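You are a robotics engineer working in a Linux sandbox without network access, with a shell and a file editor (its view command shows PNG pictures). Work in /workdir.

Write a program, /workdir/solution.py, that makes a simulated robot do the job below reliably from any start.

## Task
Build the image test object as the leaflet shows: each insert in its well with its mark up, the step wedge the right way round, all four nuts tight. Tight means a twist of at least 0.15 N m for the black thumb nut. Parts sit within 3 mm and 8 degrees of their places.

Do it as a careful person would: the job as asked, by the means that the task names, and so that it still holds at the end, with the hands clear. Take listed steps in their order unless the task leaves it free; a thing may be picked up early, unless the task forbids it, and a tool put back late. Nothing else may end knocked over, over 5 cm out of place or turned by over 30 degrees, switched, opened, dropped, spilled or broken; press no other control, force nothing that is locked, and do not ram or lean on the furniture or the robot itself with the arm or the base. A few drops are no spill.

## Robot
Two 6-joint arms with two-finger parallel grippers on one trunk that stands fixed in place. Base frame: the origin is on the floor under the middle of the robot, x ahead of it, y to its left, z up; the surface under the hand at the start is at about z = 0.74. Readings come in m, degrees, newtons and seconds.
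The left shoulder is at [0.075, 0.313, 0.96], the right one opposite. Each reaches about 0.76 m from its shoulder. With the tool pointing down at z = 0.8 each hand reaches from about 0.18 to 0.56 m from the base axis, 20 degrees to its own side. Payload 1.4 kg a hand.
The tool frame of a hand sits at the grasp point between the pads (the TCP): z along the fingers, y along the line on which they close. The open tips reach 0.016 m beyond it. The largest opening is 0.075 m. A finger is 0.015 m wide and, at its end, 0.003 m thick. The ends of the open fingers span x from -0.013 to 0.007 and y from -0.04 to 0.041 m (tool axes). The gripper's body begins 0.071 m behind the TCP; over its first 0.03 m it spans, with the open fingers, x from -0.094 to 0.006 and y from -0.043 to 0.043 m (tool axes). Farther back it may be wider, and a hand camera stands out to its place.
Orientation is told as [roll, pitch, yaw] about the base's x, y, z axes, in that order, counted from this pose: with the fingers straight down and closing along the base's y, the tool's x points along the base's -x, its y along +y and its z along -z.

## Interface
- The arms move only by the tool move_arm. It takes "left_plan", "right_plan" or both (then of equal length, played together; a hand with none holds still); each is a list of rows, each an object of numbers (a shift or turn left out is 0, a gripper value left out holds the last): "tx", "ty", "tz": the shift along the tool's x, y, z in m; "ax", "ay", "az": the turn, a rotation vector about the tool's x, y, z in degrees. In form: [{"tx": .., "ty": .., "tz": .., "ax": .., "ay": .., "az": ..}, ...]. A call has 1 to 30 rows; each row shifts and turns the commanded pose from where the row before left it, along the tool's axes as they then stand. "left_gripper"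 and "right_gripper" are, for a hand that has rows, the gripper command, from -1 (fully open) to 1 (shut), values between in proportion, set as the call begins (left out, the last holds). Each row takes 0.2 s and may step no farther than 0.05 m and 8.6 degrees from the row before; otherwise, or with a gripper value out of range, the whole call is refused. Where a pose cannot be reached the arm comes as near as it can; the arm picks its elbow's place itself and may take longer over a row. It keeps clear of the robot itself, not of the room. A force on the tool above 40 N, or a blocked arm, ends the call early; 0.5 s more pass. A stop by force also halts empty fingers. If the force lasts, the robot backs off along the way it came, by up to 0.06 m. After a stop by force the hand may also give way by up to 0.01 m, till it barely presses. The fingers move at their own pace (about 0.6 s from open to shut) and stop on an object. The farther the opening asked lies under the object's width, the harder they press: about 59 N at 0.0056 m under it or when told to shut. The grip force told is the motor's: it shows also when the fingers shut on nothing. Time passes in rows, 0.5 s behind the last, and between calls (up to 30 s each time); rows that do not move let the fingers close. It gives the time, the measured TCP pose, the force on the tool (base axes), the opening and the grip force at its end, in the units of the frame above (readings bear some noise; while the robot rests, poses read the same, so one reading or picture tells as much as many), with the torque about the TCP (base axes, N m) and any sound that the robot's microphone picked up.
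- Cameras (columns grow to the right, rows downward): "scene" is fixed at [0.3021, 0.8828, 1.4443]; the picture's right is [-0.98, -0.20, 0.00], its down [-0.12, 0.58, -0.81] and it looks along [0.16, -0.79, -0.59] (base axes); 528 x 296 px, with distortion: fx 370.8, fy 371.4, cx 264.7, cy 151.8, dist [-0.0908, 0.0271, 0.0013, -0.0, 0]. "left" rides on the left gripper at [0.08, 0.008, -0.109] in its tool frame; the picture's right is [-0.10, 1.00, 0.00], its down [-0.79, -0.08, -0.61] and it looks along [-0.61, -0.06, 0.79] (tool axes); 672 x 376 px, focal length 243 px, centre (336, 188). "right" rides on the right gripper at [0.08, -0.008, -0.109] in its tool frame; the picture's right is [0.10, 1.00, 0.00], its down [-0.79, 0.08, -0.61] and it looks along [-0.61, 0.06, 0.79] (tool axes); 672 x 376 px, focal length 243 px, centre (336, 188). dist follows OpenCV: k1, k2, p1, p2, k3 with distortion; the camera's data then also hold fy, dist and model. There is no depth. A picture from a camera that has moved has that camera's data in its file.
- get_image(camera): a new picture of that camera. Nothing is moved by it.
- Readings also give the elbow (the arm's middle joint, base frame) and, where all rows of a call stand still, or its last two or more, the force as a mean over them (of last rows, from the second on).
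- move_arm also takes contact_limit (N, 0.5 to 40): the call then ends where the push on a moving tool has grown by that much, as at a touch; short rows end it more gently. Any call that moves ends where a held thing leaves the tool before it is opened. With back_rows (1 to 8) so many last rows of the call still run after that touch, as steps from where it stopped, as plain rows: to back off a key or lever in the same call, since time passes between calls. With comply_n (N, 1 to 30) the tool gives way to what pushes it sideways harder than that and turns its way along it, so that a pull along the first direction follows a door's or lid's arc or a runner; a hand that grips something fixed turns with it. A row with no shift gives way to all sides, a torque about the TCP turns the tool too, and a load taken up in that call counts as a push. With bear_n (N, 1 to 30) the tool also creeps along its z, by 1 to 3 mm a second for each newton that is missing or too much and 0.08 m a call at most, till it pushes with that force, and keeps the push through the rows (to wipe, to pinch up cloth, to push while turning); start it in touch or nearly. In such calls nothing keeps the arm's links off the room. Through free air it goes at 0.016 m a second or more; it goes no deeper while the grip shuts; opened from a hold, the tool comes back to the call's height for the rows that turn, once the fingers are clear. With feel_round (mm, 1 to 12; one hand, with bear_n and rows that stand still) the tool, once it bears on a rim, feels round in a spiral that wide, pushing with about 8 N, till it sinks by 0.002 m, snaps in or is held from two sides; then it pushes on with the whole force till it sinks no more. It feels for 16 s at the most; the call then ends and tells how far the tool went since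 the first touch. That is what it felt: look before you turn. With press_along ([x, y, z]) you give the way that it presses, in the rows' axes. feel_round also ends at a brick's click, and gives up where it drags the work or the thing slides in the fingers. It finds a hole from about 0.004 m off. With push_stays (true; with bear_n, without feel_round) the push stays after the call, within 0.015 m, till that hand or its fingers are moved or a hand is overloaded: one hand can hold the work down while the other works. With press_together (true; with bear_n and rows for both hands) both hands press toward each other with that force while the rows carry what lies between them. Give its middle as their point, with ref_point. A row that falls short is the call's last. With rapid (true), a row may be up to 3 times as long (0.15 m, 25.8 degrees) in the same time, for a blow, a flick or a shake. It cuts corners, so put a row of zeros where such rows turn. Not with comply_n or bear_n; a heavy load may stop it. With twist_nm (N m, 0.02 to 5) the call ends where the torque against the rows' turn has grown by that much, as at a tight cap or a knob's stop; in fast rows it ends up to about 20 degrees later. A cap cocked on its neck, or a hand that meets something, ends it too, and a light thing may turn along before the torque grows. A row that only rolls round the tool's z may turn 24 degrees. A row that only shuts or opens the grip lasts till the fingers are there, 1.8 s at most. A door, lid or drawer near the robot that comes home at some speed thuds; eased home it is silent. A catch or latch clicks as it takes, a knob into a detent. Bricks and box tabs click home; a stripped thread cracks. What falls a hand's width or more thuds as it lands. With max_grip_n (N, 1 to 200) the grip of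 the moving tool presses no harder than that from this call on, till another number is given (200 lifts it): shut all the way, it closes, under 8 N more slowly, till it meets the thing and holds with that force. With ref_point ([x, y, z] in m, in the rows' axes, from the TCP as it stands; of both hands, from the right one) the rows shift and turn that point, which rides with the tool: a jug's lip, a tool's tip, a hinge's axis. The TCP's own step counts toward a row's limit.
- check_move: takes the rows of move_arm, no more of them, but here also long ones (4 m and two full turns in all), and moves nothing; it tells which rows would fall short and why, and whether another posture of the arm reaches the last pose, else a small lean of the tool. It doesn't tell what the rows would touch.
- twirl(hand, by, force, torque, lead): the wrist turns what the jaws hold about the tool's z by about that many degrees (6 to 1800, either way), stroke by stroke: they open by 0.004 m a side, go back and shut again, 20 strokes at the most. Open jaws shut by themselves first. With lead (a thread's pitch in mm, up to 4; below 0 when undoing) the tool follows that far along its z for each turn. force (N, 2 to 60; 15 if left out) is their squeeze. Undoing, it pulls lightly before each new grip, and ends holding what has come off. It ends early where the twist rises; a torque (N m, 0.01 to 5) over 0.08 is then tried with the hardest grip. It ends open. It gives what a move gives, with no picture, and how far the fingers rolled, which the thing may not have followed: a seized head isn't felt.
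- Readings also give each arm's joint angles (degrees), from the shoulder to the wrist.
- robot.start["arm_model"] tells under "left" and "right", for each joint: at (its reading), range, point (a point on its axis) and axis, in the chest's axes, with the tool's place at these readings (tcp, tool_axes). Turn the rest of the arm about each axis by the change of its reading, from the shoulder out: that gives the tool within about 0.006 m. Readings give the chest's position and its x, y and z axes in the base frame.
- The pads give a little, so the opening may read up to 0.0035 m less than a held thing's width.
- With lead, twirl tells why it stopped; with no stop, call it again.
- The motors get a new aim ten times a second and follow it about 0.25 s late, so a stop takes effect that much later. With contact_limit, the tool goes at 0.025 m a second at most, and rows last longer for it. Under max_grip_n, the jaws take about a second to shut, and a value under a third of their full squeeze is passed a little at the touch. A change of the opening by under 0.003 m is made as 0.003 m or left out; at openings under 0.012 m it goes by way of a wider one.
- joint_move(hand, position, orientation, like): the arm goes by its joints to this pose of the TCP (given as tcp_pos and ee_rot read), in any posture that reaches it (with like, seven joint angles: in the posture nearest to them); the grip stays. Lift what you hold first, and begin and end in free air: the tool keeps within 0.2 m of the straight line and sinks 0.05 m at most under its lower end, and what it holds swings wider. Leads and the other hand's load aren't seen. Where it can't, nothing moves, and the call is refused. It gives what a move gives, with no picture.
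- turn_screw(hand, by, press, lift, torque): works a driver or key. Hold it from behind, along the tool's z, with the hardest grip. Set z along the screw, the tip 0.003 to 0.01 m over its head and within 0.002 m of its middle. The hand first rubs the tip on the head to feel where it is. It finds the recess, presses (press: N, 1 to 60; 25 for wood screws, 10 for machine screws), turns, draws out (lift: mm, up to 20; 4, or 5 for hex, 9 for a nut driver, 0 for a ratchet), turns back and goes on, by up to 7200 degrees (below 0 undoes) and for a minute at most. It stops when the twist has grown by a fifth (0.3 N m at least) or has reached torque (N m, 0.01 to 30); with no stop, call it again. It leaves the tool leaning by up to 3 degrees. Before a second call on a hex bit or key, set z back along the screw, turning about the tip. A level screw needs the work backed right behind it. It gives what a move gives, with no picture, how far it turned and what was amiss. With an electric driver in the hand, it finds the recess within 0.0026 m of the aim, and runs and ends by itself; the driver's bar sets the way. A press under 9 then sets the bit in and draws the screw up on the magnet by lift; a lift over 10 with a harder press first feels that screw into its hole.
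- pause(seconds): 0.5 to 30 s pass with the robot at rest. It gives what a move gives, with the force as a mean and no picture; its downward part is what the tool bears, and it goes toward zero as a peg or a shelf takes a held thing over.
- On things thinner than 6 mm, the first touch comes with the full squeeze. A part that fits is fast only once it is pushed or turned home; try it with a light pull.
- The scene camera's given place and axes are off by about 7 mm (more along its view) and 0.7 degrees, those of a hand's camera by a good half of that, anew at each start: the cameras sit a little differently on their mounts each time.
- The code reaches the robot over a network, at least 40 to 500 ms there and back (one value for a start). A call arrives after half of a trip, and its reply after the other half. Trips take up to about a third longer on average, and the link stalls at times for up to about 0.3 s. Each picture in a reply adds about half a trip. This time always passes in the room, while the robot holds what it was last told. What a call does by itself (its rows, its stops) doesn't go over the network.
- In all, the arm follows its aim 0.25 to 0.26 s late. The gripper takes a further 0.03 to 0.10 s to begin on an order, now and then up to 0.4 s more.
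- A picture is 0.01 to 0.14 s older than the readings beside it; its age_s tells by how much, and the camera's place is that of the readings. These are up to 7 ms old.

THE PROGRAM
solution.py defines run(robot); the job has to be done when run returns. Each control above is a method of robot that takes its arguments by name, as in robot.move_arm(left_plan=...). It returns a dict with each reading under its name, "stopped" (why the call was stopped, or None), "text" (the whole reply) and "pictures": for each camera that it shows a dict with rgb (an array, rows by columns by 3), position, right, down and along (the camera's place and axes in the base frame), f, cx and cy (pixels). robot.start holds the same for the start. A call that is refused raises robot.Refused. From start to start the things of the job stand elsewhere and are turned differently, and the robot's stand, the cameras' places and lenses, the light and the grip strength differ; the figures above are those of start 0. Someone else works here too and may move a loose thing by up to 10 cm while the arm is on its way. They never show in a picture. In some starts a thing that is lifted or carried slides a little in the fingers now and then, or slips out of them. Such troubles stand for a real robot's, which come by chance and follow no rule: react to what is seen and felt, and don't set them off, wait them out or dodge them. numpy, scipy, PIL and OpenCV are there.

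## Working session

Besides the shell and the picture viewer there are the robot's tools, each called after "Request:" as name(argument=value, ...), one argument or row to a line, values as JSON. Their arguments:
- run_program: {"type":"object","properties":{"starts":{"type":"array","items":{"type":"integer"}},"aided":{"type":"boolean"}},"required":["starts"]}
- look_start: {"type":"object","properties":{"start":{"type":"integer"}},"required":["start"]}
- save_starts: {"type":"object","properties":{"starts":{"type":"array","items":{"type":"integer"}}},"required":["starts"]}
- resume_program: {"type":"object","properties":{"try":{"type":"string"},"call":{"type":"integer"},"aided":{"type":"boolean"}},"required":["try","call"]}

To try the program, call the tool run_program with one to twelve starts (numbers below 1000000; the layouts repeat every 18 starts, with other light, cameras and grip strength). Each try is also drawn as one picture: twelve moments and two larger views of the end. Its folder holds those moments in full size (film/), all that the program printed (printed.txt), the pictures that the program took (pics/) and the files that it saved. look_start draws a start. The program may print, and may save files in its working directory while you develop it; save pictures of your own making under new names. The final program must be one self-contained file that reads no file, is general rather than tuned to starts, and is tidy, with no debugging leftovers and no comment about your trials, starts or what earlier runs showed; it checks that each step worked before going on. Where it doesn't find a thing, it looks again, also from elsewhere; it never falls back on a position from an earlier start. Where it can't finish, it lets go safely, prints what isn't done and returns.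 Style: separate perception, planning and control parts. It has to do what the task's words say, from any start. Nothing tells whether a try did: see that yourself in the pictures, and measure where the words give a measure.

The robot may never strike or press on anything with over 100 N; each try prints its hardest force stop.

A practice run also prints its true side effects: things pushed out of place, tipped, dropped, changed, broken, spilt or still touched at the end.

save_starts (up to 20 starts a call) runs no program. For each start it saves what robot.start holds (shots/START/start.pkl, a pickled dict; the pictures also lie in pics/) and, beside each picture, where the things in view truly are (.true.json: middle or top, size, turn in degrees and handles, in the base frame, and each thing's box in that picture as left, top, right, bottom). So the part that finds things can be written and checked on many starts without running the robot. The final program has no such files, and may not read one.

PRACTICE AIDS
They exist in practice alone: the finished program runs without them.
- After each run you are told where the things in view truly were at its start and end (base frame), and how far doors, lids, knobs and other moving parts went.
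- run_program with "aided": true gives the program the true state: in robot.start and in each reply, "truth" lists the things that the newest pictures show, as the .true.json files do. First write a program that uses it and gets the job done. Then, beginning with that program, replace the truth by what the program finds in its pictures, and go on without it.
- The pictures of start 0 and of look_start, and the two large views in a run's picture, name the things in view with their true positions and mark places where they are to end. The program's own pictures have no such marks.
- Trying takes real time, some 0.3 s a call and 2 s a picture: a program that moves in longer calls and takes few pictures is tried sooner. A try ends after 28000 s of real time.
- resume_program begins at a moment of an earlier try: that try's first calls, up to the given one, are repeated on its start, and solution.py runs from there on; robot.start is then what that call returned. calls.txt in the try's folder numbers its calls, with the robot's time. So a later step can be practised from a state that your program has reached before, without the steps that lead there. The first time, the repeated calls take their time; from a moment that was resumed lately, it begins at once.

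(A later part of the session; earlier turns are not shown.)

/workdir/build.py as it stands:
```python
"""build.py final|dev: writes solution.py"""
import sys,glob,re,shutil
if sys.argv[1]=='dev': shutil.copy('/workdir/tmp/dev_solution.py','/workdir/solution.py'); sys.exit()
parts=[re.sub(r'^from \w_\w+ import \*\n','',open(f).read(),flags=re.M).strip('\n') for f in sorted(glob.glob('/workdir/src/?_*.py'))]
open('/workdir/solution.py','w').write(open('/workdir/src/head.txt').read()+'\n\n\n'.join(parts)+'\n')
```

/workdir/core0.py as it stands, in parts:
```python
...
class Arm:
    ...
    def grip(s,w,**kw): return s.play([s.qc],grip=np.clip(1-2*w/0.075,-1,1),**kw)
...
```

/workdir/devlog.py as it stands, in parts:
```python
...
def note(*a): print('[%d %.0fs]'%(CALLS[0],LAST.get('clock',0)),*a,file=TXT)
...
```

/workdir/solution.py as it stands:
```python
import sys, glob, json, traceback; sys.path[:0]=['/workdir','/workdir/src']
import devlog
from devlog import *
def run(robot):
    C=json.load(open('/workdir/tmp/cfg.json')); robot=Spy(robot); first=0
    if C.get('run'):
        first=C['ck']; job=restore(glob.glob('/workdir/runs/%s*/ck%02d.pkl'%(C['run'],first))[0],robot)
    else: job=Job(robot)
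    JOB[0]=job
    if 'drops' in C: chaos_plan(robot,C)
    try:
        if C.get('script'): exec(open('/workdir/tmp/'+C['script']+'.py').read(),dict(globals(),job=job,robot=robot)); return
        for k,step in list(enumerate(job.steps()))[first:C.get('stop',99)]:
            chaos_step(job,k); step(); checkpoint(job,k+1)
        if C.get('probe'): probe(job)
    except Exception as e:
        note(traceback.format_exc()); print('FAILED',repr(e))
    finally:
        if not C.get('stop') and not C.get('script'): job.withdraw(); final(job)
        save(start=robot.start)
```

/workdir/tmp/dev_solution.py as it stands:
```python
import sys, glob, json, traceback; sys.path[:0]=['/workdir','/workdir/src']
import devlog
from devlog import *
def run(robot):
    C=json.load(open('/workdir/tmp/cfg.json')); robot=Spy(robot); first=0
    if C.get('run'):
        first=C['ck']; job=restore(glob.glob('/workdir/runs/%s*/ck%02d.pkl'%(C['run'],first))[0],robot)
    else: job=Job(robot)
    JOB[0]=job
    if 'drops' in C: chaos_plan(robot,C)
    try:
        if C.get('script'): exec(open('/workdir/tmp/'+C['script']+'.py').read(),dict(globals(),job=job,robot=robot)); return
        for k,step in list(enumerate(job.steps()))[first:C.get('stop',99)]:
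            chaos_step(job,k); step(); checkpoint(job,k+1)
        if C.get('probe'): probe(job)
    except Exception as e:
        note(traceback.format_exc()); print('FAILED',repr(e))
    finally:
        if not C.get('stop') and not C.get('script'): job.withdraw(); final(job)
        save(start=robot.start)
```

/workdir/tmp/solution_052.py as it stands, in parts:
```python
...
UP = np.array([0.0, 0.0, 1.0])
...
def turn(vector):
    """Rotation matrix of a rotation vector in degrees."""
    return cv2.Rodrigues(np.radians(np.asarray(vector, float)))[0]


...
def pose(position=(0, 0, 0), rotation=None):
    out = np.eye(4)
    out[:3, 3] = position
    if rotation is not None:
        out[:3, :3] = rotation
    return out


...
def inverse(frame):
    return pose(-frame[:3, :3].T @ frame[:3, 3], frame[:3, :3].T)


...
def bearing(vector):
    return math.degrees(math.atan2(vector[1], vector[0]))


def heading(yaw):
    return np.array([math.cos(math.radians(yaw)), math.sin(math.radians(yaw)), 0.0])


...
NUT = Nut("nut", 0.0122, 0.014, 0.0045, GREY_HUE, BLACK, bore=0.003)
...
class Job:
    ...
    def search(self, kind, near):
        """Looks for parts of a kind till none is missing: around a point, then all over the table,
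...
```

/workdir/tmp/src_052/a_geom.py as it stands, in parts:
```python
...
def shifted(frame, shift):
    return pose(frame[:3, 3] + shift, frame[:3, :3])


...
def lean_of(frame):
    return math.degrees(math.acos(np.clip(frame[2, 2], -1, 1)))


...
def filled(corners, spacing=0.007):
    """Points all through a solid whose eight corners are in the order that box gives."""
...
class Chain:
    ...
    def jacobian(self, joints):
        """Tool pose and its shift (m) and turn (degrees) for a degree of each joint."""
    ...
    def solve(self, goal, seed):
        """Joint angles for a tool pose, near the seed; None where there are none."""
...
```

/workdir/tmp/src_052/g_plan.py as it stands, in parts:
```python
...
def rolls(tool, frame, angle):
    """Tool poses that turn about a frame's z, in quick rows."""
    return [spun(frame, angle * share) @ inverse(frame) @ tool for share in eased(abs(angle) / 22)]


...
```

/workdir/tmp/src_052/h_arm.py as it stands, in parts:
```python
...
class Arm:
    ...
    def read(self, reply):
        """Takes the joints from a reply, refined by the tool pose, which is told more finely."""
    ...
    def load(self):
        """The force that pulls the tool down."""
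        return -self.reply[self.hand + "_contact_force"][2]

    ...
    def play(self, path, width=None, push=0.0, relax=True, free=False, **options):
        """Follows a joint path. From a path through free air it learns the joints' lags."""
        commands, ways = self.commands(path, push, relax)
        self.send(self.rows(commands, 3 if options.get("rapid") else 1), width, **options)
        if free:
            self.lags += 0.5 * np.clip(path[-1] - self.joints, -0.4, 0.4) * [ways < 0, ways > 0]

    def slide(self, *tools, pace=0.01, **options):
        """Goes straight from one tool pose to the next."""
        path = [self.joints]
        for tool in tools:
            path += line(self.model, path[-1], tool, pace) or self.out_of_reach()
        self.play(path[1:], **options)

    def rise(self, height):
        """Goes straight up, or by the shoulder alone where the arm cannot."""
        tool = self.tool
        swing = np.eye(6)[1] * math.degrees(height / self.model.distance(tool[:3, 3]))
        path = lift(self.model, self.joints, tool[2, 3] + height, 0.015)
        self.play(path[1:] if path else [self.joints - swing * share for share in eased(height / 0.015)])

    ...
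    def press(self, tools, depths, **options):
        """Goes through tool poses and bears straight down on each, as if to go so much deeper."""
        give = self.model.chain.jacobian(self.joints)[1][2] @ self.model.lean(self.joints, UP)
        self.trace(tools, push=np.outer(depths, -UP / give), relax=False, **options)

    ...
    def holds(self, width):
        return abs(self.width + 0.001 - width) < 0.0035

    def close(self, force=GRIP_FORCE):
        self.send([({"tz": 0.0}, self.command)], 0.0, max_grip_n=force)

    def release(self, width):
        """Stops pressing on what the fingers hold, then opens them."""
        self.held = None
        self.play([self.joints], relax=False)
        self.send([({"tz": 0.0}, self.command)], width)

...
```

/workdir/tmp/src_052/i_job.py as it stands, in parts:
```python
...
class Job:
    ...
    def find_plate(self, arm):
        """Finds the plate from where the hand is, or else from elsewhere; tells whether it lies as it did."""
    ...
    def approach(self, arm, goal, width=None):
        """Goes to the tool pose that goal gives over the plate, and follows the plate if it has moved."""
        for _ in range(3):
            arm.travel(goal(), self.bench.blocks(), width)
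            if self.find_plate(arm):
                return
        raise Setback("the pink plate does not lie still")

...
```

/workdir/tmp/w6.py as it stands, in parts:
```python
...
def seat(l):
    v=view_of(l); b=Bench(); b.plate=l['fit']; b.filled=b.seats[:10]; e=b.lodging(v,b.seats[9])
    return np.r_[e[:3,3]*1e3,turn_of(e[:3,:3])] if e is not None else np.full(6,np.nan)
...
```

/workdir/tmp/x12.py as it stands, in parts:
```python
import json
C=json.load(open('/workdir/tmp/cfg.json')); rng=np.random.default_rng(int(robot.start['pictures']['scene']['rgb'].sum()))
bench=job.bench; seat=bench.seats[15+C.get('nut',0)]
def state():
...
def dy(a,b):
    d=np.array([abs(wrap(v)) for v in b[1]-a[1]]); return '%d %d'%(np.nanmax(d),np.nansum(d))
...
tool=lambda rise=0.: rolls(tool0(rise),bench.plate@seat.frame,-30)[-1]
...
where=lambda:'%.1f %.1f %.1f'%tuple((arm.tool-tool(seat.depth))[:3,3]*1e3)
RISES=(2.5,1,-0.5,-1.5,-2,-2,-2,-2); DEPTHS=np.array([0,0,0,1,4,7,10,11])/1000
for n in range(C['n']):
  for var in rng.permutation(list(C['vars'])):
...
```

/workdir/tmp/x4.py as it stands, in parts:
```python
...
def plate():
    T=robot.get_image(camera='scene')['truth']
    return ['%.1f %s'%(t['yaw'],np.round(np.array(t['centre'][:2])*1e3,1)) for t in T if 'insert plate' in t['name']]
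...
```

```bash
cd /workdir; cat > tmp/xa.py <<'EOF'
import glob,sys,numpy as np
rows=[]
for f in sorted(glob.glob('/workdir/runs/%s*/dev.txt'%sys.argv[1])):
    k=0
    for l in open(f):
        if '] Y ' in l: print(f.split('/')[3],l.strip()[:90])
        if '] X ' in l:
            w=l.split('] X ')[1].split(); rows.append((f.split('start')[1][:-8],k,w[0],np.array(w[2:13],float),w[13:])); k+=1
for v in sorted({r[2] for r in rows}):
    a=np.array([r[3] for r in rows if r[2]==v]); m=np.maximum(a[:,6],a[:,8])
    print(v,len(a),'threaded %d'%a[:,10].sum(),'press',sorted(a[:,6].astype(int).tolist())[::-1][:8],'roll',sorted(a[:,8].astype(int).tolist())[::-1][:8])
for r in rows:
    if max(r[3][6],r[3][8])>=5: print(r[0],r[1],r[2],*r[3],*r[4])
EOF
python3 tmp/xa.py 056
```

```text
056_start318093 [410 728s] Y stopped in row 8 (right hand): the held thing left the tool
A 39 threaded 29 press [13, 11, 10, 10, 9, 8, 7, 6] roll [4, 1, 1, 1, 1, 1, 1, 1]
B 39 threaded 25 press [11, 10, 8, 7, 7, 7, 7, 4] roll [8, 5, 3, 1, 1, 1, 1, 1]
C 39 threaded 30 press [9, 8, 5, 3, 3, 2, 2, 2] roll [8, 2, 1, 1, 1, 1, 1, 1]
318093 2 C -1.1 -0.3 -0.1 -1.2 0.9 -0.9 8.0 45.0 1.0 4.0 1.0 r 2.3
318093 6 A 0.2 -1.0 -1.7 -0.8 1.6 -1.7 7.0 21.0 1.0 6.0 1.0 r 4.1
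320110 0 A -1.4 1.3 -3.2 -0.5 -2.1 -3.5 13.0 43.0 1.0 4.0 1.0 r 1.7
320110 3 A 0.1 -0.7 -2.0 0.3 -2.7 -1.7 10.0 24.0 0.0 0.0 1.0 r 4.2
320110 4 B 5.1 2.4 0.1 3.6 0.0 -0.4 7.0 24.0 1.0 2.0 1.0 r 3.7
320110 5 C 0.1 -0.7 0.0 -0.1 -1.9 -0.8 9.0 34.0 1.0 6.0 1.0 r 4.1
320110 10 B 1.4 -1.1 -0.9 1.7 -3.2 -1.3 7.0 20.0 1.0 8.0 1.0 r 7.7
320110 13 A 1.0 -0.2 0.4 -4.3 -9.3 0.7 8.0 27.0 0.0 0.0 0.0 r 7.2
70002 0 B -5.4 -0.6 -2.0 0.0 1.7 -2.4 0.0 0.0 5.0 17.0 1.0 r 0.2
70002 1 C 1.3 -3.4 -1.6 -4.7 2.6 -2.7 5.0 18.0 0.0 0.0 0.0 r 2.6
70002 13 B 1.3 1.3 -0.5 4.9 -4.4 -1.6 0.0 0.0 8.0 34.0 1.0 r 7.4
72019 14 A -0.9 1.5 -0.5 9.2 -6.2 -0.5 6.0 21.0 0.0 0.0 0.0 r 7.2
76053 0 C 1.9 1.5 -1.0 0.2 -4.2 -4.6 0.0 0.0 8.0 27.0 1.0 r 2.0
76053 2 B 2.0 -1.9 -2.1 2.9 -7.1 -2.4 11.0 25.0 0.0 0.0 1.0 r 5.1
76053 6 A -1.5 0.8 -0.4 1.8 -5.6 -0.0 6.0 14.0 0.0 0.0 1.0 r 7.3
76053 11 A 0.8 -0.6 -0.9 4.2 -7.5 -1.0 10.0 21.0 0.0 0.0 1.0 r 8.4
76053 12 B 4.0 -1.6 0.4 4.5 -8.3 0.7 7.0 17.0 1.0 1.0 1.0 r 7.5
90172 0 A 0.1 0.3 -1.2 -0.1 3.5 -1.9 9.0 12.0 1.0 4.0 1.0 r 0.5
90172 6 A 0.5 -2.3 0.4 -1.6 5.2 0.2 11.0 31.0 1.0 6.0 1.0 r 3.1
90172 13 B -3.1 -0.2 -1.1 -2.1 5.5 -1.7 7.0 20.0 1.0 3.0 1.0 r 2.9
92189 0 B 2.2 2.7 -2.6 1.4 -0.4 -2.6 10.0 30.0 0.0 0.0 1.0 r 0.8
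92189 8 B 0.5 -1.3 1.5 -0.4 -2.7 1.2 8.0 19.0 1.0 4.0 1.0 r 6.9
```

```bash
cd /workdir && cp tmp/solution_052.py solution.py; cat > tmp/xb.py <<'EOF'
import glob,sys,re,numpy as np
R={}
num=lambda s:np.array(s.split(),float)
for f in sorted(glob.glob('/workdir/runs/%s*/dev.txt'%sys.argv[1])):
    M=[]
    for l in open(f):
        m=re.search(r'move (\S+) (\d+) miss \[([^]]*)\]',l)
        if m: M.append(num(m[3]))
        if '] X ' in l:
            w=l.split('] X ')[1].split(); R.setdefault(w[0],[]).append(np.r_[M[-4][:3],M[-3][:3],M[-2][:3],float(w[8]),float(w[9]),float(w[12])])
for v,a in sorted(R.items()):
    a=np.array(a); n=lambda x:np.percentile(np.linalg.norm(x,axis=1),[25,50,75,90]).round(1)
    print(v,'slide',n(a[:,:2]),'descent',n(a[:,3:5]),'roll',n(a[:,6:8]),'descent when quiet',n(a[a[:,10]==0][:,3:5]),'any kick at descent',(a[:,10]>0).sum())
EOF
python3 tmp/xb.py 056
grep -h "THREADED" runs/04[67]*/dev.txt | awk '{print $4}' | sort | uniq -c; grep -h "CONTACT nut" runs/04[67]*/dev.txt | sed 's/.*off \[//; s/\]//' | python3 -c "
import sys,numpy as np; a=np.loadtxt(sys.stdin); print(len(a),np.percentile(np.linalg.norm(a,axis=1),[25,50,75,90]))"
```

```text
A slide [0.6 1.1 1.5 1.9] descent [1.2 1.8 2.2 2.6] roll [1.  1.5 2.5 4.1] descent when quiet [1.4 1.9 2.3 2.7] any kick at descent 20
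B slide [0.6 0.7 1.2 1.6] descent [1.  1.5 3.1 3.9] roll [1.  1.6 2.7 3.8] descent when quiet [1.  1.6 3.4 4.1] any kick at descent 17
C slide [0.5 0.9 1.4 1.9] descent [1.  1.5 2.  2.6] roll [0.7 1.4 2.2 3.6] descent when quiet [1.3 1.7 2.  2.5] any kick at descent 17
      3 False
     60 True
63 [0.72801099 1.20415946 1.76787799 2.31602074]
```

```bash
cd /workdir && cat > tmp/xc.py <<'EOF'
import glob,pickle,numpy as np
np.set_printoptions(precision=2,suppress=True,linewidth=170)
S={'slide':[],'C':[]}
for f in sorted(glob.glob('/workdir/runs/056*/log.pkl')):
    FR=pickle.load(open(f,'rb'))['fr']
    for a,b in zip(FR,FR[1:]):
        if b['t']=='play<trace<press' and len(b['path'])==7 and not b['k'].get('rapid'): S['C'].append(b)
        if b['t']=='play<trace<press' and a['k'].get('free') and a['t'].startswith('play<slide'): S['slide'].append(a)
for n,L in S.items():
    print(n,len(L))
    for j in range(6):
        rows=[]
        for e in L:
            d=np.diff(e['path'][:,j]); w=0
            for x in d:
                if abs(x)>.01: w=np.sign(x)
            run=0
            for x in d[::-1]:
                if x*w<-.01: break
                run+=x*w
            rows.append((run,(e['q'][j]-e['path'][-1,j])*(w or 1),np.diff(e['lags'][:,j])[0]/2))
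        r=np.array(rows); out=[]
        for lo,hi in ((-1,.1),(.1,.3),(.3,.8),(.8,2),(2,99)):
            m=(r[:,0]>lo)&(r[:,0]<=hi)
            out.append('%3d %5.2f±%.2f'%(m.sum(),r[m,1].mean(),r[m,1].std()) if m.sum()>2 else ' '*14)
        print(' j%d band %.2f±%.2f'%(j,r[:,2].mean(),r[:,2].std()),' | '.join(out))
EOF
python3 tmp/xc.py
```

```text
slide 0Traceback (most recent call last):
  File "/workdir/tmp/xc.py", line 24, in <module>
    m=(r[:,0]>lo)&(r[:,0]<=hi)
       ~^^^^^
IndexError: too many indices for array: array is 1-dimensional, but 2 were indexed
```

```bash
cd /workdir && python3 - <<'EOF'
import glob,pickle,collections
FR=pickle.load(open(sorted(glob.glob('/workdir/runs/056*/log.pkl'))[0],'rb'))['fr']
print([(e['t'],len(e['path']),list(e['k'])) for e in FR[-9:]])
EOF
```

```text
[('trace<press', 9, ['push', 'relax']), ('trace<press', 6, ['push', 'relax', 'rapid']), ('slide', 5, []), ('travel<approach', 23, ['free']), ('slide', 5, ['free']), ('trace<press', 7, ['push', 'relax']), ('trace<press', 8, ['push', 'relax', 'rapid']), ('slide', 5, []), ('slide', 3, [])]
```

```bash
cd /workdir && sed -i "s/play<trace<press/trace<press/g; s/play<slide/slide/" tmp/xc.py && python3 tmp/xc.py
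```

```text
slide 117
 j0 band 0.30±0.06  42  0.01±0.08 |  38 -0.00±0.08 |  32 -0.01±0.08 |   5  0.11±0.05 |               
 j1 band 0.75±0.07                |  35  0.06±0.27 |  42  0.04±0.19 |  35  0.03±0.23 |   5 -0.17±0.22
 j2 band 0.30±0.17                |  31  0.07±0.27 |  46  0.06±0.21 |  33  0.01±0.26 |   7 -0.09±0.25
 j3 band 0.33±0.13                |                |  65  0.01±0.26 |  48  0.05±0.24 |   4 -0.17±0.23
 j4 band 0.20±0.06  25  0.01±0.10 |  36  0.00±0.12 |  41 -0.05±0.13 |  14 -0.05±0.18 |               
 j5 band 0.19±0.09  23  0.02±0.10 |  38  0.02±0.12 |  43 -0.04±0.13 |  13  0.01±0.17 |               
C 39
 j0 band 0.31±0.06  28  0.15±0.09 |  11  0.15±0.11 |                |                |               
 j1 band 0.74±0.07                |  14  0.03±0.16 |  24 -0.03±0.12 |                |               
 j2 band 0.30±0.17                |   4 -0.07±0.18 |  34 -0.09±0.23 |                |               
 j3 band 0.33±0.13                |                |  18 -0.16±0.32 |  21  0.01±0.36 |               
 j4 band 0.21±0.06  23  0.07±0.21 |  15  0.07±0.14 |                |                |               
 j5 band 0.20±0.09  24  0.04±0.08 |  14 -0.05±0.17 |                |                |               
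```

```bash
cd /workdir && python3 - <<'EOF'
s=open('/workdir/tmp/x12.py').read()
head=s[:s.index("for n in range(C['n'])")]
body='''
def needed(goal):
    J=arm.model.chain.jacobian(arm.joints+arm.model.offsets)[1][:3]; step=np.zeros(6)
    step[[1,3,4]]=np.linalg.solve(J[:,[1,3,4]],(goal-arm.tool)[:3,3]); return step
def aim(goal):
    out=[]
    for _ in range(5):
        step=needed(goal); out.append(step[3:5].round(2).tolist()); step[1]=0; step[np.abs(step)<.13]=0
        if not step.any() or len(out)==5: break
        arm.play([arm.joints+step],free=True)
    note('Z',out)
def held_down():
    before=arm.tool; arm.slide(shifted(before,0.012*UP),pace=0.006)
    return arm.tool[2,3]-before[2,3]<0.0043+0.001*arm.load,before
grip0=arm.grip.copy()
for n in range(C['n']):
  for var in rng.permutation(list(C['vars'])):
    try:
        job.approach(arm,lambda:tool(high))
        A=-100; T=tool; frame=bench.plate@seat.frame
        light=dict(max_grip_n=C['light'],width=0.0) if var in 'LM' else {}
        arm.slide(T(seat.depth+0.007),T(seat.depth+0.004),free=True,**light)
        if var in 'JM': aim(T(seat.depth))
        s0=state(); w0=where()
        if var=='A': arm.press([T(seat.depth+r/1000) for r in RISES],DEPTHS)
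        if var=='L': arm.press([T(seat.depth+r/1000) for r in (3,2,1,0,-1,-2)],np.zeros(6))
        if var in 'JM':
            step=needed(T(seat.depth-.002))*np.eye(6)[1]; arm.play([arm.joints+step*k/6 for k in range(1,7)],relax=False)
        s1=state(); w1=where(); g=arm.reply[arm.hand+'_gripper_force']
        if light: arm.close()
        rs=rolls(T(arm.tool[2,3]-tool()[2,3]),frame,A)
        arm.press(rs,0.011,rapid=True)
        threaded,before=held_down()
        s2=state()
        note('X',var,n,w0,w1,dy(s0,s1),dy(s1,s2),int(threaded),g,'%.1f'%(180-lean_of(arm.tool)))
        if threaded:
            arm.slide(before); part=arm.held; arm.release(NUT_OPENING); bench.filled.append(seat); arm.rise(.028); job.find_plate(arm); bench.filled.remove(seat)
            arm.grip=grip0.copy(); frame=bench.plate@seat.frame; goal=rolls(tool(seat.depth-.002),frame,A)[-1]
            arm.slide(shifted(goal,.02*UP),goal,free=True); arm.close(); arm.held=part
            arm.press(rolls(arm.tool,frame,30-A),0.0,rapid=True)
            if held_down()[0]: note('Y stuck'); raise KeyError
    except Setback as e:
        note('Y',e)
        if not arm.holds(NUT.width): raise
'''
open('/workdir/tmp/x13.py','w').write(head+body)
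EOF
python3 build.py dev
echo '{"run":"047_start14125","ck":16,"script":"x13","n":2,"vars":"ALJM","light":3}' > tmp/cfg.json; python3 -c "import ast;ast.parse(open('/workdir/tmp/x13.py').read())"
```

```text
(no output)
```

Request:
resume_program(
  try="047_start14125",
  call=284,
  aided=true,
)

```text
start 14125: the program ran to its end; ended at 588 s after 0 calls; force stops 0; side effects: none; picture: runs/057_start14125/film.png
truly, at the start (base frame, m): pink insert plate middle [0.485, 0.04, 0.766], turned -101.0 degrees; blue fibre insert middle [0.542, 0.288, 0.758], turned -92.0 degrees; yellow speck insert middle [0.648, 0.351, 0.758], turned -92.0 degrees; green mass insert middle [0.592, 0.221, 0.758], turned -92.0 degrees; green mass insert middle [0.646, 0.285, 0.758], turned -92.0 degrees; blue fibre insert middle [0.596, 0.353, 0.758], turned -92.0 degrees; yellow speck insert middle [0.54, 0.222, 0.758], turned -92.0 degrees; yellow speck insert middle [0.594, 0.287, 0.758], turned -92.0 degrees; green mass insert middle [0.544, 0.354, 0.758], turned -92.0 degrees; blue fibre insert middle [0.644, 0.219, 0.758], turned -92.0 degrees; step wedge middle [0.437, 0.255, 0.758], turned -2.0 degrees; clear cover plate middle [0.545, -0.176, 0.753], turned 0.0 degrees; red contrast plug middle [0.357, -0.199, 0.751], turned -97.0 degrees; white spacer middle [0.492, 0.356, 0.753], turned -92.0 degrees; white spacer middle [0.49, 0.29, 0.753], turned -92.0 degrees; white spacer middle [0.488, 0.224, 0.753], turned -92.0 degrees
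truly, at the end (base frame, m): pink insert plate middle [0.326, -0.025, 0.766], turned -91.0 degrees; blue fibre insert middle [0.365, 0.029, 0.764], turned -92.0 degrees; yellow speck insert middle [0.289, 0.029, 0.764], turned -162.0 degrees; green mass insert middle [0.363, -0.047, 0.764], turned -165.0 degrees; green mass insert middle [0.288, -0.008, 0.764], turned -165.0 degrees; blue fibre insert middle [0.288, -0.046, 0.764], turned 93.0 degrees; yellow speck insert middle [0.364, -0.009, 0.764], turned -19.0 degrees; yellow speck insert middle [0.325, -0.046, 0.764], turned -164.0 degrees; green mass insert middle [0.326, 0.03, 0.764], turned -128.0 degrees; blue fibre insert middle [0.326, -0.009, 0.764], turned -92.0 degrees; step wedge middle [0.325, -0.084, 0.764], turned -91.0 degrees; clear cover plate middle [0.326, -0.025, 0.788], turned -91.0 degrees; red contrast plug middle [0.357, -0.199, 0.751], turned -97.0 degrees; white spacer middle [0.27, -0.11, 0.77], turned -165.0 degrees; white spacer middle [0.379, -0.112, 0.77], turned 124.0 degrees; white spacer middle [0.273, 0.061, 0.77], turned -127.0 degrees
FAILED KeyError('scene')
```

```bash
cd /workdir; sed -i 's/" X |STOPPED/" [XYZ] |STOPPED/' xs; ./xs 057
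```

```text
(no output)
```

```bash
cd /workdir && sed -i "s/int(robot.start\['pictures'\]\['scene'\]\['rgb'\].sum())/int(sum(p['rgb'].sum() for p in robot.start['pictures'].values()))/" tmp/x13.py && grep -c "for p in robot.start" tmp/x13.py
```

```text
1
```

Request:
resume_program(
  try="047_start14125",
  call=284,
  aided=true,
)

```text
start 14125: the program ran to its end; ended at 838 s after 170 calls; force stops 0; side effects: ip nut is still touched; picture: runs/058_start14125/film.png
truly, at the start (base frame, m): pink insert plate middle [0.485, 0.04, 0.766], turned -101.0 degrees; blue fibre insert middle [0.542, 0.288, 0.758], turned -92.0 degrees; yellow speck insert middle [0.648, 0.351, 0.758], turned -92.0 degrees; green mass insert middle [0.592, 0.221, 0.758], turned -92.0 degrees; green mass insert middle [0.646, 0.285, 0.758], turned -92.0 degrees; blue fibre insert middle [0.596, 0.353, 0.758], turned -92.0 degrees; yellow speck insert middle [0.54, 0.222, 0.758], turned -92.0 degrees; yellow speck insert middle [0.594, 0.287, 0.758], turned -92.0 degrees; green mass insert middle [0.544, 0.354, 0.758], turned -92.0 degrees; blue fibre insert middle [0.644, 0.219, 0.758], turned -92.0 degrees; step wedge middle [0.437, 0.255, 0.758], turned -2.0 degrees; clear cover plate middle [0.545, -0.176, 0.753], turned 0.0 degrees; red contrast plug middle [0.357, -0.199, 0.751], turned -97.0 degrees; white spacer middle [0.492, 0.356, 0.753], turned -92.0 degrees; white spacer middle [0.49, 0.29, 0.753], turned -92.0 degrees; white spacer middle [0.488, 0.224, 0.753], turned -92.0 degrees
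truly, at the end (base frame, m): pink insert plate middle [0.325, -0.02, 0.766], turned -92.0 degrees; blue fibre insert middle [0.364, 0.033, 0.764], turned -82.0 degrees; yellow speck insert middle [0.288, 0.036, 0.764], turned -172.0 degrees; green mass insert middle [0.363, -0.043, 0.764], turned -161.0 degrees; green mass insert middle [0.287, -0.002, 0.764], turned -172.0 degrees; blue fibre insert middle [0.286, -0.04, 0.764], turned 106.0 degrees; yellow speck insert middle [0.363, -0.005, 0.764], turned -13.0 degrees; yellow speck insert middle [0.325, -0.042, 0.764], turned -167.0 degrees; green mass insert middle [0.327, 0.035, 0.764], turned -130.0 degrees; blue fibre insert middle [0.326, -0.004, 0.764], turned -103.0 degrees; step wedge middle [0.323, -0.079, 0.764], turned -92.0 degrees; clear cover plate middle [0.325, -0.02, 0.788], turned -92.0 degrees; red contrast plug middle [0.357, -0.199, 0.751], turned -97.0 degrees; white spacer middle [0.273, 0.068, 0.77], turned -166.0 degrees; white spacer middle [0.383, 0.064, 0.77], turned -124.0 degrees; black thumb nut middle [0.649, -0.284, 0.751], turned -90.0 degrees
```

```bash
cd /workdir; ./xs 058
```

```text
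Z [[-0.1, -0.23], [-0.15, -0.13], [-0.04, -0.17], [-0.12, -0.1]]
X M 0 0.6 0.5 3.7 0.6 0.2 -0.6 0 0 1 3 1 4.6 1.1
X L 0 -0.2 -0.1 1.4 -1.6 0.5 -0.8 0 0 0 0 1 4.8 1.3
Z [[-0.36, -0.04], [-0.05, -0.01]]
X J 0 0.7 1.3 4.9 -0.8 0.2 -0.6 5 9 0 0 1 28.6 1.4
X A 0 -0.1 -0.2 5.3 -0.6 1.8 -2.1 6 20 1 1 1 27.3 1.1
Z [[-0.21, -0.1], [-0.11, -0.18], [-0.09, -0.16], [-0.18, -0.03], [0.25, 0.13]]
X M 1 0.9 2.5 4.3 0.4 1.5 0.8 0 0 1 1 1 6.3 1.5
Z [[-0.28, 0.3], [-0.22, 0.39], [-0.08, -0.06]]
X J 1 0.1 -0.1 0.9 -0.5 0.2 -1.5 1 2 1 2 1 27.1 0.9
X L 1 0.4 0.2 3.2 -0.2 -0.6 1.3 7 21 1 7 1 6.4 1.5
X A 1 0.2 -0.5 1.6 -1.2 1.2 -1.6 6 10 0 0 1 25.5 1.6
```

```bash
cd /workdir && echo '{"script":"x13","n":4,"vars":"ALJM","light":3}' > tmp/cfg.json
```

```text
(no output)
```

Request:
run_program(
  starts=[70002,76053,90172,92189,318093,320110],
  aided=true,
)

```text
start 70002: the program ran to its end; ended at 1063 s after 557 calls; force stops 0; side effects: ip nut is still touched; picture: runs/059_start70002/film.png
truly, at the start (base frame, m): pink insert plate middle [0.534, 0.039, 0.766], turned 111.0 degrees; blue fibre insert middle [0.545, 0.29, 0.758], turned -90.0 degrees; yellow speck insert middle [0.649, 0.356, 0.758], turned -90.0 degrees; green mass insert middle [0.597, 0.224, 0.758], turned -90.0 degrees; green mass insert middle [0.649, 0.29, 0.758], turned -90.0 degrees; blue fibre insert middle [0.597, 0.356, 0.758], turned -90.0 degrees; yellow speck insert middle [0.545, 0.224, 0.758], turned -90.0 degrees; yellow speck insert middle [0.597, 0.29, 0.758], turned -90.0 degrees; green mass insert middle [0.545, 0.356, 0.758], turned -90.0 degrees; blue fibre insert middle [0.649, 0.224, 0.758], turned -90.0 degrees; step wedge middle [0.441, 0.254,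 0.758], turned 0.0 degrees; clear cover plate middle [0.545, -0.176, 0.753], turned 0.0 degrees; red contrast plug middle [0.282, -0.231, 0.751], turned 0.0 degrees; white spacer middle [0.493, 0.356, 0.753], turned -90.0 degrees; white spacer middle [0.493, 0.29, 0.753], turned -90.0 degrees; white spacer middle [0.493, 0.224, 0.753], turned -90.0 degrees
truly, at the end (base frame, m): pink insert plate middle [0.357, -0.004, 0.766], turned 104.0 degrees; blue fibre insert middle [0.332, -0.065, 0.764], turned 118.0 degrees; yellow speck insert middle [0.407, -0.047, 0.764], turned -113.0 degrees; green mass insert middle [0.315, 0.008, 0.764], turned -167.0 degrees; green mass insert middle [0.397, -0.011, 0.764], turned -161.0 degrees; blue fibre insert middle [0.388, 0.026, 0.764], turned -71.0 degrees; yellow speck insert middle [0.323, -0.029, 0.764], turned -110.0 degrees; yellow speck insert middle [0.352, 0.017, 0.764], turned 171.0 degrees; green mass insert middle [0.37, -0.057, 0.764], turned 137.0 degrees; blue fibre insert middle [0.361, -0.019, 0.764], turned -89.0 degrees; step wedge middle [0.343, 0.053, 0.764], turned 104.0 degrees; clear cover plate middle [0.356, -0.004, 0.788], turned 103.0 degrees; red contrast plug middle [0.282, -0.231, 0.751], turned 0.0 degrees; white spacer middle [0.389, 0.093, 0.77], turned -145.0 degrees; white spacer middle [0.284, 0.067, 0.77], turned -155.0 degrees; white spacer middle [0.429, -0.075, 0.77], turned -108.0 degrees

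start 76053: the program ran to its end; ended at 1044 s after 586 calls; force stops 0; side effects: ip nut is still touched; picture: runs/059_start76053/film.png
truly, at the start (base frame, m): pink insert plate middle [0.456, -0.005, 0.766], turned 179.0 degrees; blue fibre insert middle [0.545, 0.29, 0.758], turned -90.0 degrees; yellow speck insert middle [0.649, 0.356, 0.758], turned -90.0 degrees; green mass insert middle [0.597, 0.224, 0.758], turned -90.0 degrees; green mass insert middle [0.649, 0.29, 0.758], turned -90.0 degrees; blue fibre insert middle [0.597, 0.356, 0.758], turned -90.0 degrees; yellow speck insert middle [0.545, 0.224, 0.758], turned -90.0 degrees; yellow speck insert middle [0.597, 0.29, 0.758], turned -90.0 degrees; green mass insert middle [0.545, 0.356, 0.758], turned -90.0 degrees; blue fibre insert middle [0.649, 0.224, 0.758], turned -90.0 degrees; step wedge middle [0.441, 0.254, 0.758], turned 0.0 degrees; clear cover plate middle [0.545, -0.176, 0.753], turned 0.0 degrees; red contrast plug middle [0.253, -0.242, 0.751], turned 144.0 degrees; white spacer middle [0.493, 0.356, 0.753], turned -90.0 degrees; white spacer middle [0.493, 0.29, 0.753], turned -90.0 degrees; white spacer middle [0.493, 0.224, 0.753], turned -90.0 degrees
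truly, at the end (base frame, m): pink insert plate middle [0.33, -0.02, 0.766], turned -94.0 degrees; blue fibre insert middle [0.372, 0.031, 0.764], turned -100.0 degrees; yellow speck insert middle [0.295, 0.035, 0.764], turned -174.0 degrees; green mass insert middle [0.366, -0.045, 0.764], turned 176.0 degrees; green mass insert middle [0.293, -0.002, 0.764], turned 146.0 degrees; blue fibre insert middle [0.292, -0.04, 0.764], turned -105.0 degrees; yellow speck insert middle [0.369, -0.007, 0.764], turned -165.0 degrees; yellow speck insert middle [0.329, -0.042, 0.764], turned 119.0 degrees; green mass insert middle [0.334, 0.033, 0.764], turned -40.0 degrees; blue fibre insert middle [0.331, -0.005, 0.764], turned -108.0 degrees; step wedge middle [0.326, -0.08, 0.764], turned -93.0 degrees; clear cover plate middle [0.331, -0.021, 0.788], turned -94.0 degrees; red contrast plug middle [0.253, -0.242, 0.751], turned 144.0 degrees; white spacer middle [0.271, -0.104, 0.77], turned -154.0 degrees; white spacer middle [0.379, -0.11, 0.77], turned -174.0 degrees; white spacer middle [0.282, 0.068, 0.77], turned -130.0 degrees

start 90172: the program ran to its end; ended at 1067 s after 591 calls; force stops 0; side effects: ip nut is still touched; picture: runs/059_start90172/film.png
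truly, at the start (base frame, m): pink insert plate middle [0.45, -0.059, 0.766], turned 86.0 degrees; blue fibre insert middle [0.545, 0.19, 0.758], turned -90.0 degrees; yellow speck insert middle [0.649, 0.256, 0.758], turned -90.0 degrees; green mass insert middle [0.597, 0.124, 0.758], turned -90.0 degrees; green mass insert middle [0.649, 0.19, 0.758], turned -90.0 degrees; blue fibre insert middle [0.597, 0.256, 0.758], turned -90.0 degrees; yellow speck insert middle [0.545, 0.124, 0.758], turned -90.0 degrees; yellow speck insert middle [0.597, 0.19, 0.758], turned -90.0 degrees; green mass insert middle [0.545, 0.256, 0.758], turned -90.0 degrees; blue fibre insert middle [0.649, 0.124, 0.758], turned -90.0 degrees; step wedge middle [0.441, 0.154, 0.758], turned 0.0 degrees; clear cover plate middle [0.55, -0.277, 0.753], turned 3.0 degrees; red contrast plug middle [0.323, -0.352, 0.751], turned -147.0 degrees; white spacer middle [0.493, 0.256, 0.753], turned -90.0 degrees; white spacer middle [0.493, 0.19, 0.753], turned -90.0 degrees; white spacer middle [0.493, 0.124, 0.753], turned -90.0 degrees
truly, at the end (base frame, m): pink insert plate middle [0.326, -0.005, 0.766], turned 98.0 degrees; blue fibre insert middle [0.295, -0.064, 0.764], turned 85.0 degrees; yellow speck insert middle [0.372, -0.053, 0.764], turned -113.0 degrees; green mass insert middle [0.285, 0.011, 0.764], turned -137.0 degrees; green mass insert middle [0.366, -0.015, 0.764], turned -132.0 degrees; blue fibre insert middle [0.361, 0.021, 0.764], turned -67.0 degrees; yellow speck insert middle [0.29, -0.026, 0.764], turned -48.0 degrees; yellow speck insert middle [0.323, 0.017, 0.764], turned 178.0 degrees; green mass insert middle [0.334, -0.058, 0.764], turned -91.0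 degrees; blue fibre insert middle [0.328, -0.021, 0.764], turned -73.0 degrees; step wedge middle [0.317, 0.054, 0.764], turned 98.0 degrees; clear cover plate middle [0.326, -0.005, 0.788], turned -82.0 degrees; red contrast plug middle [0.323, -0.352, 0.751], turned -147.0 degrees; white spacer middle [0.367, 0.088, 0.77], turned -121.0 degrees; white spacer middle [0.392, -0.082, 0.77], turned -116.0 degrees; white spacer middle [0.285, -0.098, 0.77], turned -160.0 degrees

start 92189: the program ran to its end; ended at 984 s after 577 calls; force stops 0; side effects: ip nut is still touched; picture: runs/059_start92189/film.png
truly, at the start (base frame, m): pink insert plate middle [0.472, 0.034, 0.766], turned -105.0 degrees; blue fibre insert middle [0.545, 0.29, 0.758], turned -90.0 degrees; yellow speck insert middle [0.649, 0.356, 0.758], turned -90.0 degrees; green mass insert middle [0.597, 0.224, 0.758], turned -90.0 degrees; green mass insert middle [0.649, 0.29, 0.758], turned -90.0 degrees; blue fibre insert middle [0.597, 0.356, 0.758], turned -90.0 degrees; yellow speck insert middle [0.545, 0.224, 0.758], turned -90.0 degrees; yellow speck insert middle [0.597, 0.29, 0.758], turned -90.0 degrees; green mass insert middle [0.545, 0.356, 0.758], turned -90.0 degrees; blue fibre insert middle [0.649, 0.224, 0.758], turned -90.0 degrees; step wedge middle [0.441, 0.254, 0.758], turned 0.0 degrees; clear cover plate middle [0.545, -0.176, 0.753], turned 0.0 degrees; red contrast plug middle [0.345, -0.203, 0.751], turned 143.0 degrees; white spacer middle [0.493, 0.356, 0.753], turned -90.0 degrees; white spacer middle [0.493, 0.29, 0.753], turned -90.0 degrees; white spacer middle [0.493, 0.224, 0.753], turned -90.0 degrees
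truly, at the end (base frame, m): pink insert plate middle [0.328, 0.001, 0.766], turned -83.0 degrees; blue fibre insert middle [0.36, 0.059, 0.764], turned -84.0 degrees; yellow speck insert middle [0.284, 0.05, 0.764], turned -162.0 degrees; green mass insert middle [0.369, -0.016, 0.764], turned -180.0 degrees; green mass insert middle [0.288, 0.012, 0.764], turned -166.0 degrees; blue fibre insert middle [0.293, -0.026, 0.764], turned 83.0 degrees; yellow speck insert middle [0.364, 0.021, 0.764], turned -15.0 degrees; yellow speck insert middle [0.331, -0.021, 0.764], turned -162.0 degrees; green mass insert middle [0.321, 0.054, 0.764], turned 107.0 degrees; blue fibre insert middle [0.326, 0.016, 0.764], turned -76.0 degrees; step wedge middle [0.336, -0.058, 0.764], turned -83.0 degrees; clear cover plate middle [0.328, 0.0, 0.788], turned 97.0 degrees; red contrast plug middle [0.345, -0.203, 0.751], turned 143.0 degrees; white spacer middle [0.284, -0.091, 0.77], turned -160.0 degrees; white spacer middle [0.391, -0.079, 0.77], turned -155.0 degrees; white spacer middle [0.265, 0.08, 0.77], turned -145.0 degrees

start 318093: the program ran to its end; ended at 949 s after 572 calls; force stops 0; side effects: ip nut is still touched; picture: runs/059_start318093/film.png
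truly, at the start (base frame, m): pink insert plate middle [0.494, -0.076, 0.766], turned -93.0 degrees; blue fibre insert middle [0.545, 0.19, 0.758], turned -90.0 degrees; yellow speck insert middle [0.649, 0.256, 0.758], turned -90.0 degrees; green mass insert middle [0.597, 0.124, 0.758], turned -90.0 degrees; green mass insert middle [0.649, 0.19, 0.758], turned -90.0 degrees; blue fibre insert middle [0.597, 0.256, 0.758], turned -90.0 degrees; yellow speck insert middle [0.545, 0.124, 0.758], turned -90.0 degrees; yellow speck insert middle [0.597, 0.19, 0.758], turned -90.0 degrees; green mass insert middle [0.545, 0.256, 0.758], turned -90.0 degrees; blue fibre insert middle [0.649, 0.124, 0.758], turned -90.0 degrees; step wedge middle [0.441, 0.154, 0.758], turned 0.0 degrees; clear cover plate middle [0.545, -0.281, 0.753], turned -3.0 degrees; red contrast plug middle [0.307, -0.36, 0.751], turned -179.0 degrees; white spacer middle [0.493, 0.256, 0.753], turned -90.0 degrees; white spacer middle [0.493, 0.19, 0.753], turned -90.0 degrees; white spacer middle [0.493, 0.124, 0.753], turned -90.0 degrees
truly, at the end (base frame, m): pink insert plate middle [0.327, -0.012, 0.766], turned -78.0 degrees; blue fibre insert middle [0.353, 0.049, 0.764], turned -72.0 degrees; yellow speck insert middle [0.278, 0.033, 0.764], turned -153.0 degrees; green mass insert middle [0.368, -0.026, 0.764], turned -151.0 degrees; green mass insert middle [0.286, -0.004, 0.764], turned -153.0 degrees; blue fibre insert middle [0.294, -0.041, 0.764], turned 99.0 degrees; yellow speck insert middle [0.36, 0.013, 0.764], turned -146.0 degrees; yellow speck insert middle [0.331, -0.033, 0.764], turned -151.0 degrees; green mass insert middle [0.314, 0.042, 0.764], turned 140.0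 degrees; blue fibre insert middle [0.323, 0.004, 0.764], turned -76.0 degrees; step wedge middle [0.338, -0.069, 0.764], turned -78.0 degrees; clear cover plate middle [0.327, -0.011, 0.788], turned -78.0 degrees; red contrast plug middle [0.307, -0.36, 0.751], turned -179.0 degrees; white spacer middle [0.293, -0.107, 0.77], turned -154.0 degrees; white spacer middle [0.398, -0.084, 0.77], turned -112.0 degrees; white spacer middle [0.256, 0.062, 0.77], turned -128.0 degrees

start 320110: the program ran to its end; ended at 1020 s after 518 calls; force stops 0; side effects: ip nut is still touched; picture: runs/059_start320110/film.png
truly, at the start (base frame, m): pink insert plate middle [0.508, 0.04, 0.766], turned -106.0 degrees; blue fibre insert middle [0.549, 0.284, 0.758], turned -89.0 degrees; yellow speck insert middle [0.652, 0.351, 0.758], turned -89.0 degrees; green mass insert middle [0.602, 0.218, 0.758], turned -89.0 degrees; green mass insert middle [0.653, 0.285, 0.758], turned -89.0 degrees; blue fibre insert middle [0.6, 0.35, 0.758], turned -89.0 degrees; yellow speck insert middle [0.55, 0.218, 0.758], turned -89.0 degrees; yellow speck insert middle [0.601, 0.284, 0.758], turned -89.0 degrees; green mass insert middle [0.548, 0.35, 0.758], turned -89.0 degrees; blue fibre insert middle [0.654, 0.219, 0.758], turned -89.0 degrees; step wedge middle [0.445, 0.246, 0.758], turned 1.0 degrees; clear cover plate middle [0.545, -0.176, 0.753], turned 0.0 degrees; red contrast plug middle [0.33, -0.315, 0.751], turned 53.0 degrees; white spacer middle [0.496, 0.349, 0.753], turned -89.0 degrees; white spacer middle [0.497, 0.283, 0.753], turned -89.0 degrees; white spacer middle [0.498, 0.217, 0.753], turned -89.0 degrees
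truly, at the end (base frame, m): pink insert plate middle [0.357, -0.003, 0.766], turned -74.0 degrees; blue fibre insert middle [0.379, 0.059, 0.764], turned -70.0 degrees; yellow speck insert middle [0.306, 0.038, 0.764], turned -159.0 degrees; green mass insert middle [0.316, 0.002, 0.764], turned -172.0 degrees; blue fibre insert middle [0.327, -0.035, 0.764], turned 110.0 degrees; yellow speck insert middle [0.363, -0.024, 0.764], turned -143.0 degrees; green mass insert middle [0.343, 0.049, 0.764], turned -154.0 degrees; blue fibre insert middle [0.352, 0.012, 0.764], turned -83.0 degrees; step wedge middle [0.373, -0.06, 0.764], turned -74.0 degrees; clear cover plate middle [0.356, -0.004, 0.788], turned 106.0 degrees; red contrast plug middle [0.33, -0.315, 0.751], turned 53.0 degrees; white spacer middle [0.329, -0.101, 0.77], turned 123.0 degrees; white spacer middle [0.432, -0.071, 0.77], turned -129.0 degrees; white spacer middle [0.282, 0.065, 0.77], turned -124.0 degrees; black thumb nut middle [0.649, -0.284, 0.751], turned -90.0 degrees; black thumb nut middle [0.597, -0.284, 0.751], turned -90.0 degrees
```

```bash
cd /workdir; cp tmp/solution_052.py solution.py; python3 tmp/xa.py 059
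```

```text
A 24 threaded 16 press [14, 7, 4, 4, 3, 2, 1, 1] roll [6, 4, 1, 1, 1, 1, 1, 1]
J 24 threaded 19 press [9, 4, 4, 4, 4, 3, 2, 1] roll [4, 1, 1, 1, 1, 1, 1, 1]
L 24 threaded 16 press [11, 5, 5, 5, 4, 3, 3, 1] roll [1, 1, 1, 1, 1, 1, 1, 1]
M 24 threaded 14 press [9, 8, 7, 6, 5, 5, 5, 3] roll [7, 5, 1, 1, 1, 1, 1, 1]
318093 2 A -0.8 -1.1 2.2 1.0 1.4 -2.8 7.0 18.0 0.0 0.0 0.0 27.2 1.8
318093 15 L -0.3 -1.1 4.8 -0.1 0.4 -3.4 5.0 21.0 1.0 3.0 1.0 5.3 1.7
320110 1 L -0.1 0.2 3.8 1.5 0.5 -2.4 11.0 44.0 0.0 0.0 1.0 3.3 0.9
320110 2 M 1.3 2.0 3.0 0.9 1.1 -1.5 0.0 0.0 7.0 10.0 1.0 6.3 0.9
70002 2 A 2.0 -1.5 5.1 -1.2 1.1 -5.1 14.0 48.0 0.0 0.0 1.0 27.6 2.4
70002 6 L 0.4 -1.1 3.8 -0.6 -0.4 -2.5 5.0 11.0 1.0 2.0 1.0 6.7 2.1
70002 10 M 1.3 1.5 3.7 -0.6 0.5 -0.5 0.0 0.0 5.0 13.0 0.0 6.1 0.6
70002 13 M 0.6 0.5 2.3 -1.1 -2.0 -2.7 5.0 17.0 0.0 0.0 0.0 6.8 1.9
76053 6 L -0.4 -1.0 3.1 -0.9 0.2 0.2 5.0 18.0 0.0 0.0 0.0 5.8 1.9
76053 11 M 1.4 2.1 7.6 0.5 2.9 -0.6 6.0 17.0 0.0 0.0 1.0 5.8 2.1
76053 13 M 0.7 0.4 2.7 0.1 -0.9 -0.0 8.0 20.0 0.0 0.0 1.0 3.1 2.1
90172 0 A -0.8 -0.2 3.2 2.2 0.6 -2.3 0.0 0.0 6.0 22.0 1.0 26.6 1.6
90172 11 M 0.9 0.5 4.1 1.3 -0.8 0.5 5.0 13.0 1.0 2.0 1.0 4.8 0.8
90172 12 M 1.9 1.6 3.1 -1.0 -1.7 -1.5 5.0 20.0 1.0 1.0 1.0 5.1 1.3
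92189 1 M 0.4 0.5 2.5 -0.7 -0.5 -1.1 9.0 18.0 1.0 4.0 1.0 3.9 1.6
92189 3 J 0.2 1.1 4.0 1.1 -0.4 0.4 9.0 26.0 0.0 0.0 0.0 27.8 0.8
92189 5 M 0.3 1.1 1.7 -1.1 -2.5 0.5 7.0 18.0 1.0 4.0 1.0 4.0 2.0
```

```bash
cd /workdir && cmp solution.py tmp/solution_052.py && python3 - <<'EOF'
s=open('/workdir/tmp/x13.py').read()
s=s.replace("A=-100; T=tool; frame=bench.plate@seat.frame",
"""A=-130; frame=bench.plate@seat.frame
        inward=bearing((bench.plate-frame)[:2,3])+{'I':0,'O':180,'P':90,'Q':-90}[var]
        def T(r):
            pivot=pose(frame[:3,3]+UP*(r-NUT.height/2))
            return pivot@pose(rotation=turn(C['lean']*np.cross(UP,heading(inward))))@inverse(pivot)@tool(r)""")
s=s.replace("if var=='A':","if var in 'IOPQ':")
s=s.replace("rs=rolls(T(arm.tool[2,3]-tool()[2,3]),frame,A)","rs=rolls(tool(arm.tool[2,3]-tool()[2,3]),frame,A)")
open('/workdir/tmp/x14.py','w').write(s)
import ast; ast.parse(s); print(s.count('inward'),s.count("'IOPQ'"))
EOF
python3 build.py dev; echo '{"script":"x14","n":3,"vars":"IOIOPQ","lean":3}' > tmp/cfg.json; grep -n "^STUDS" src/c_plate.py
```

```text
2 1
13:STUDS = [(-0.086, -0.054), (0.086, 0.054), (-0.086, 0.054), (0.086, -0.054)]
```

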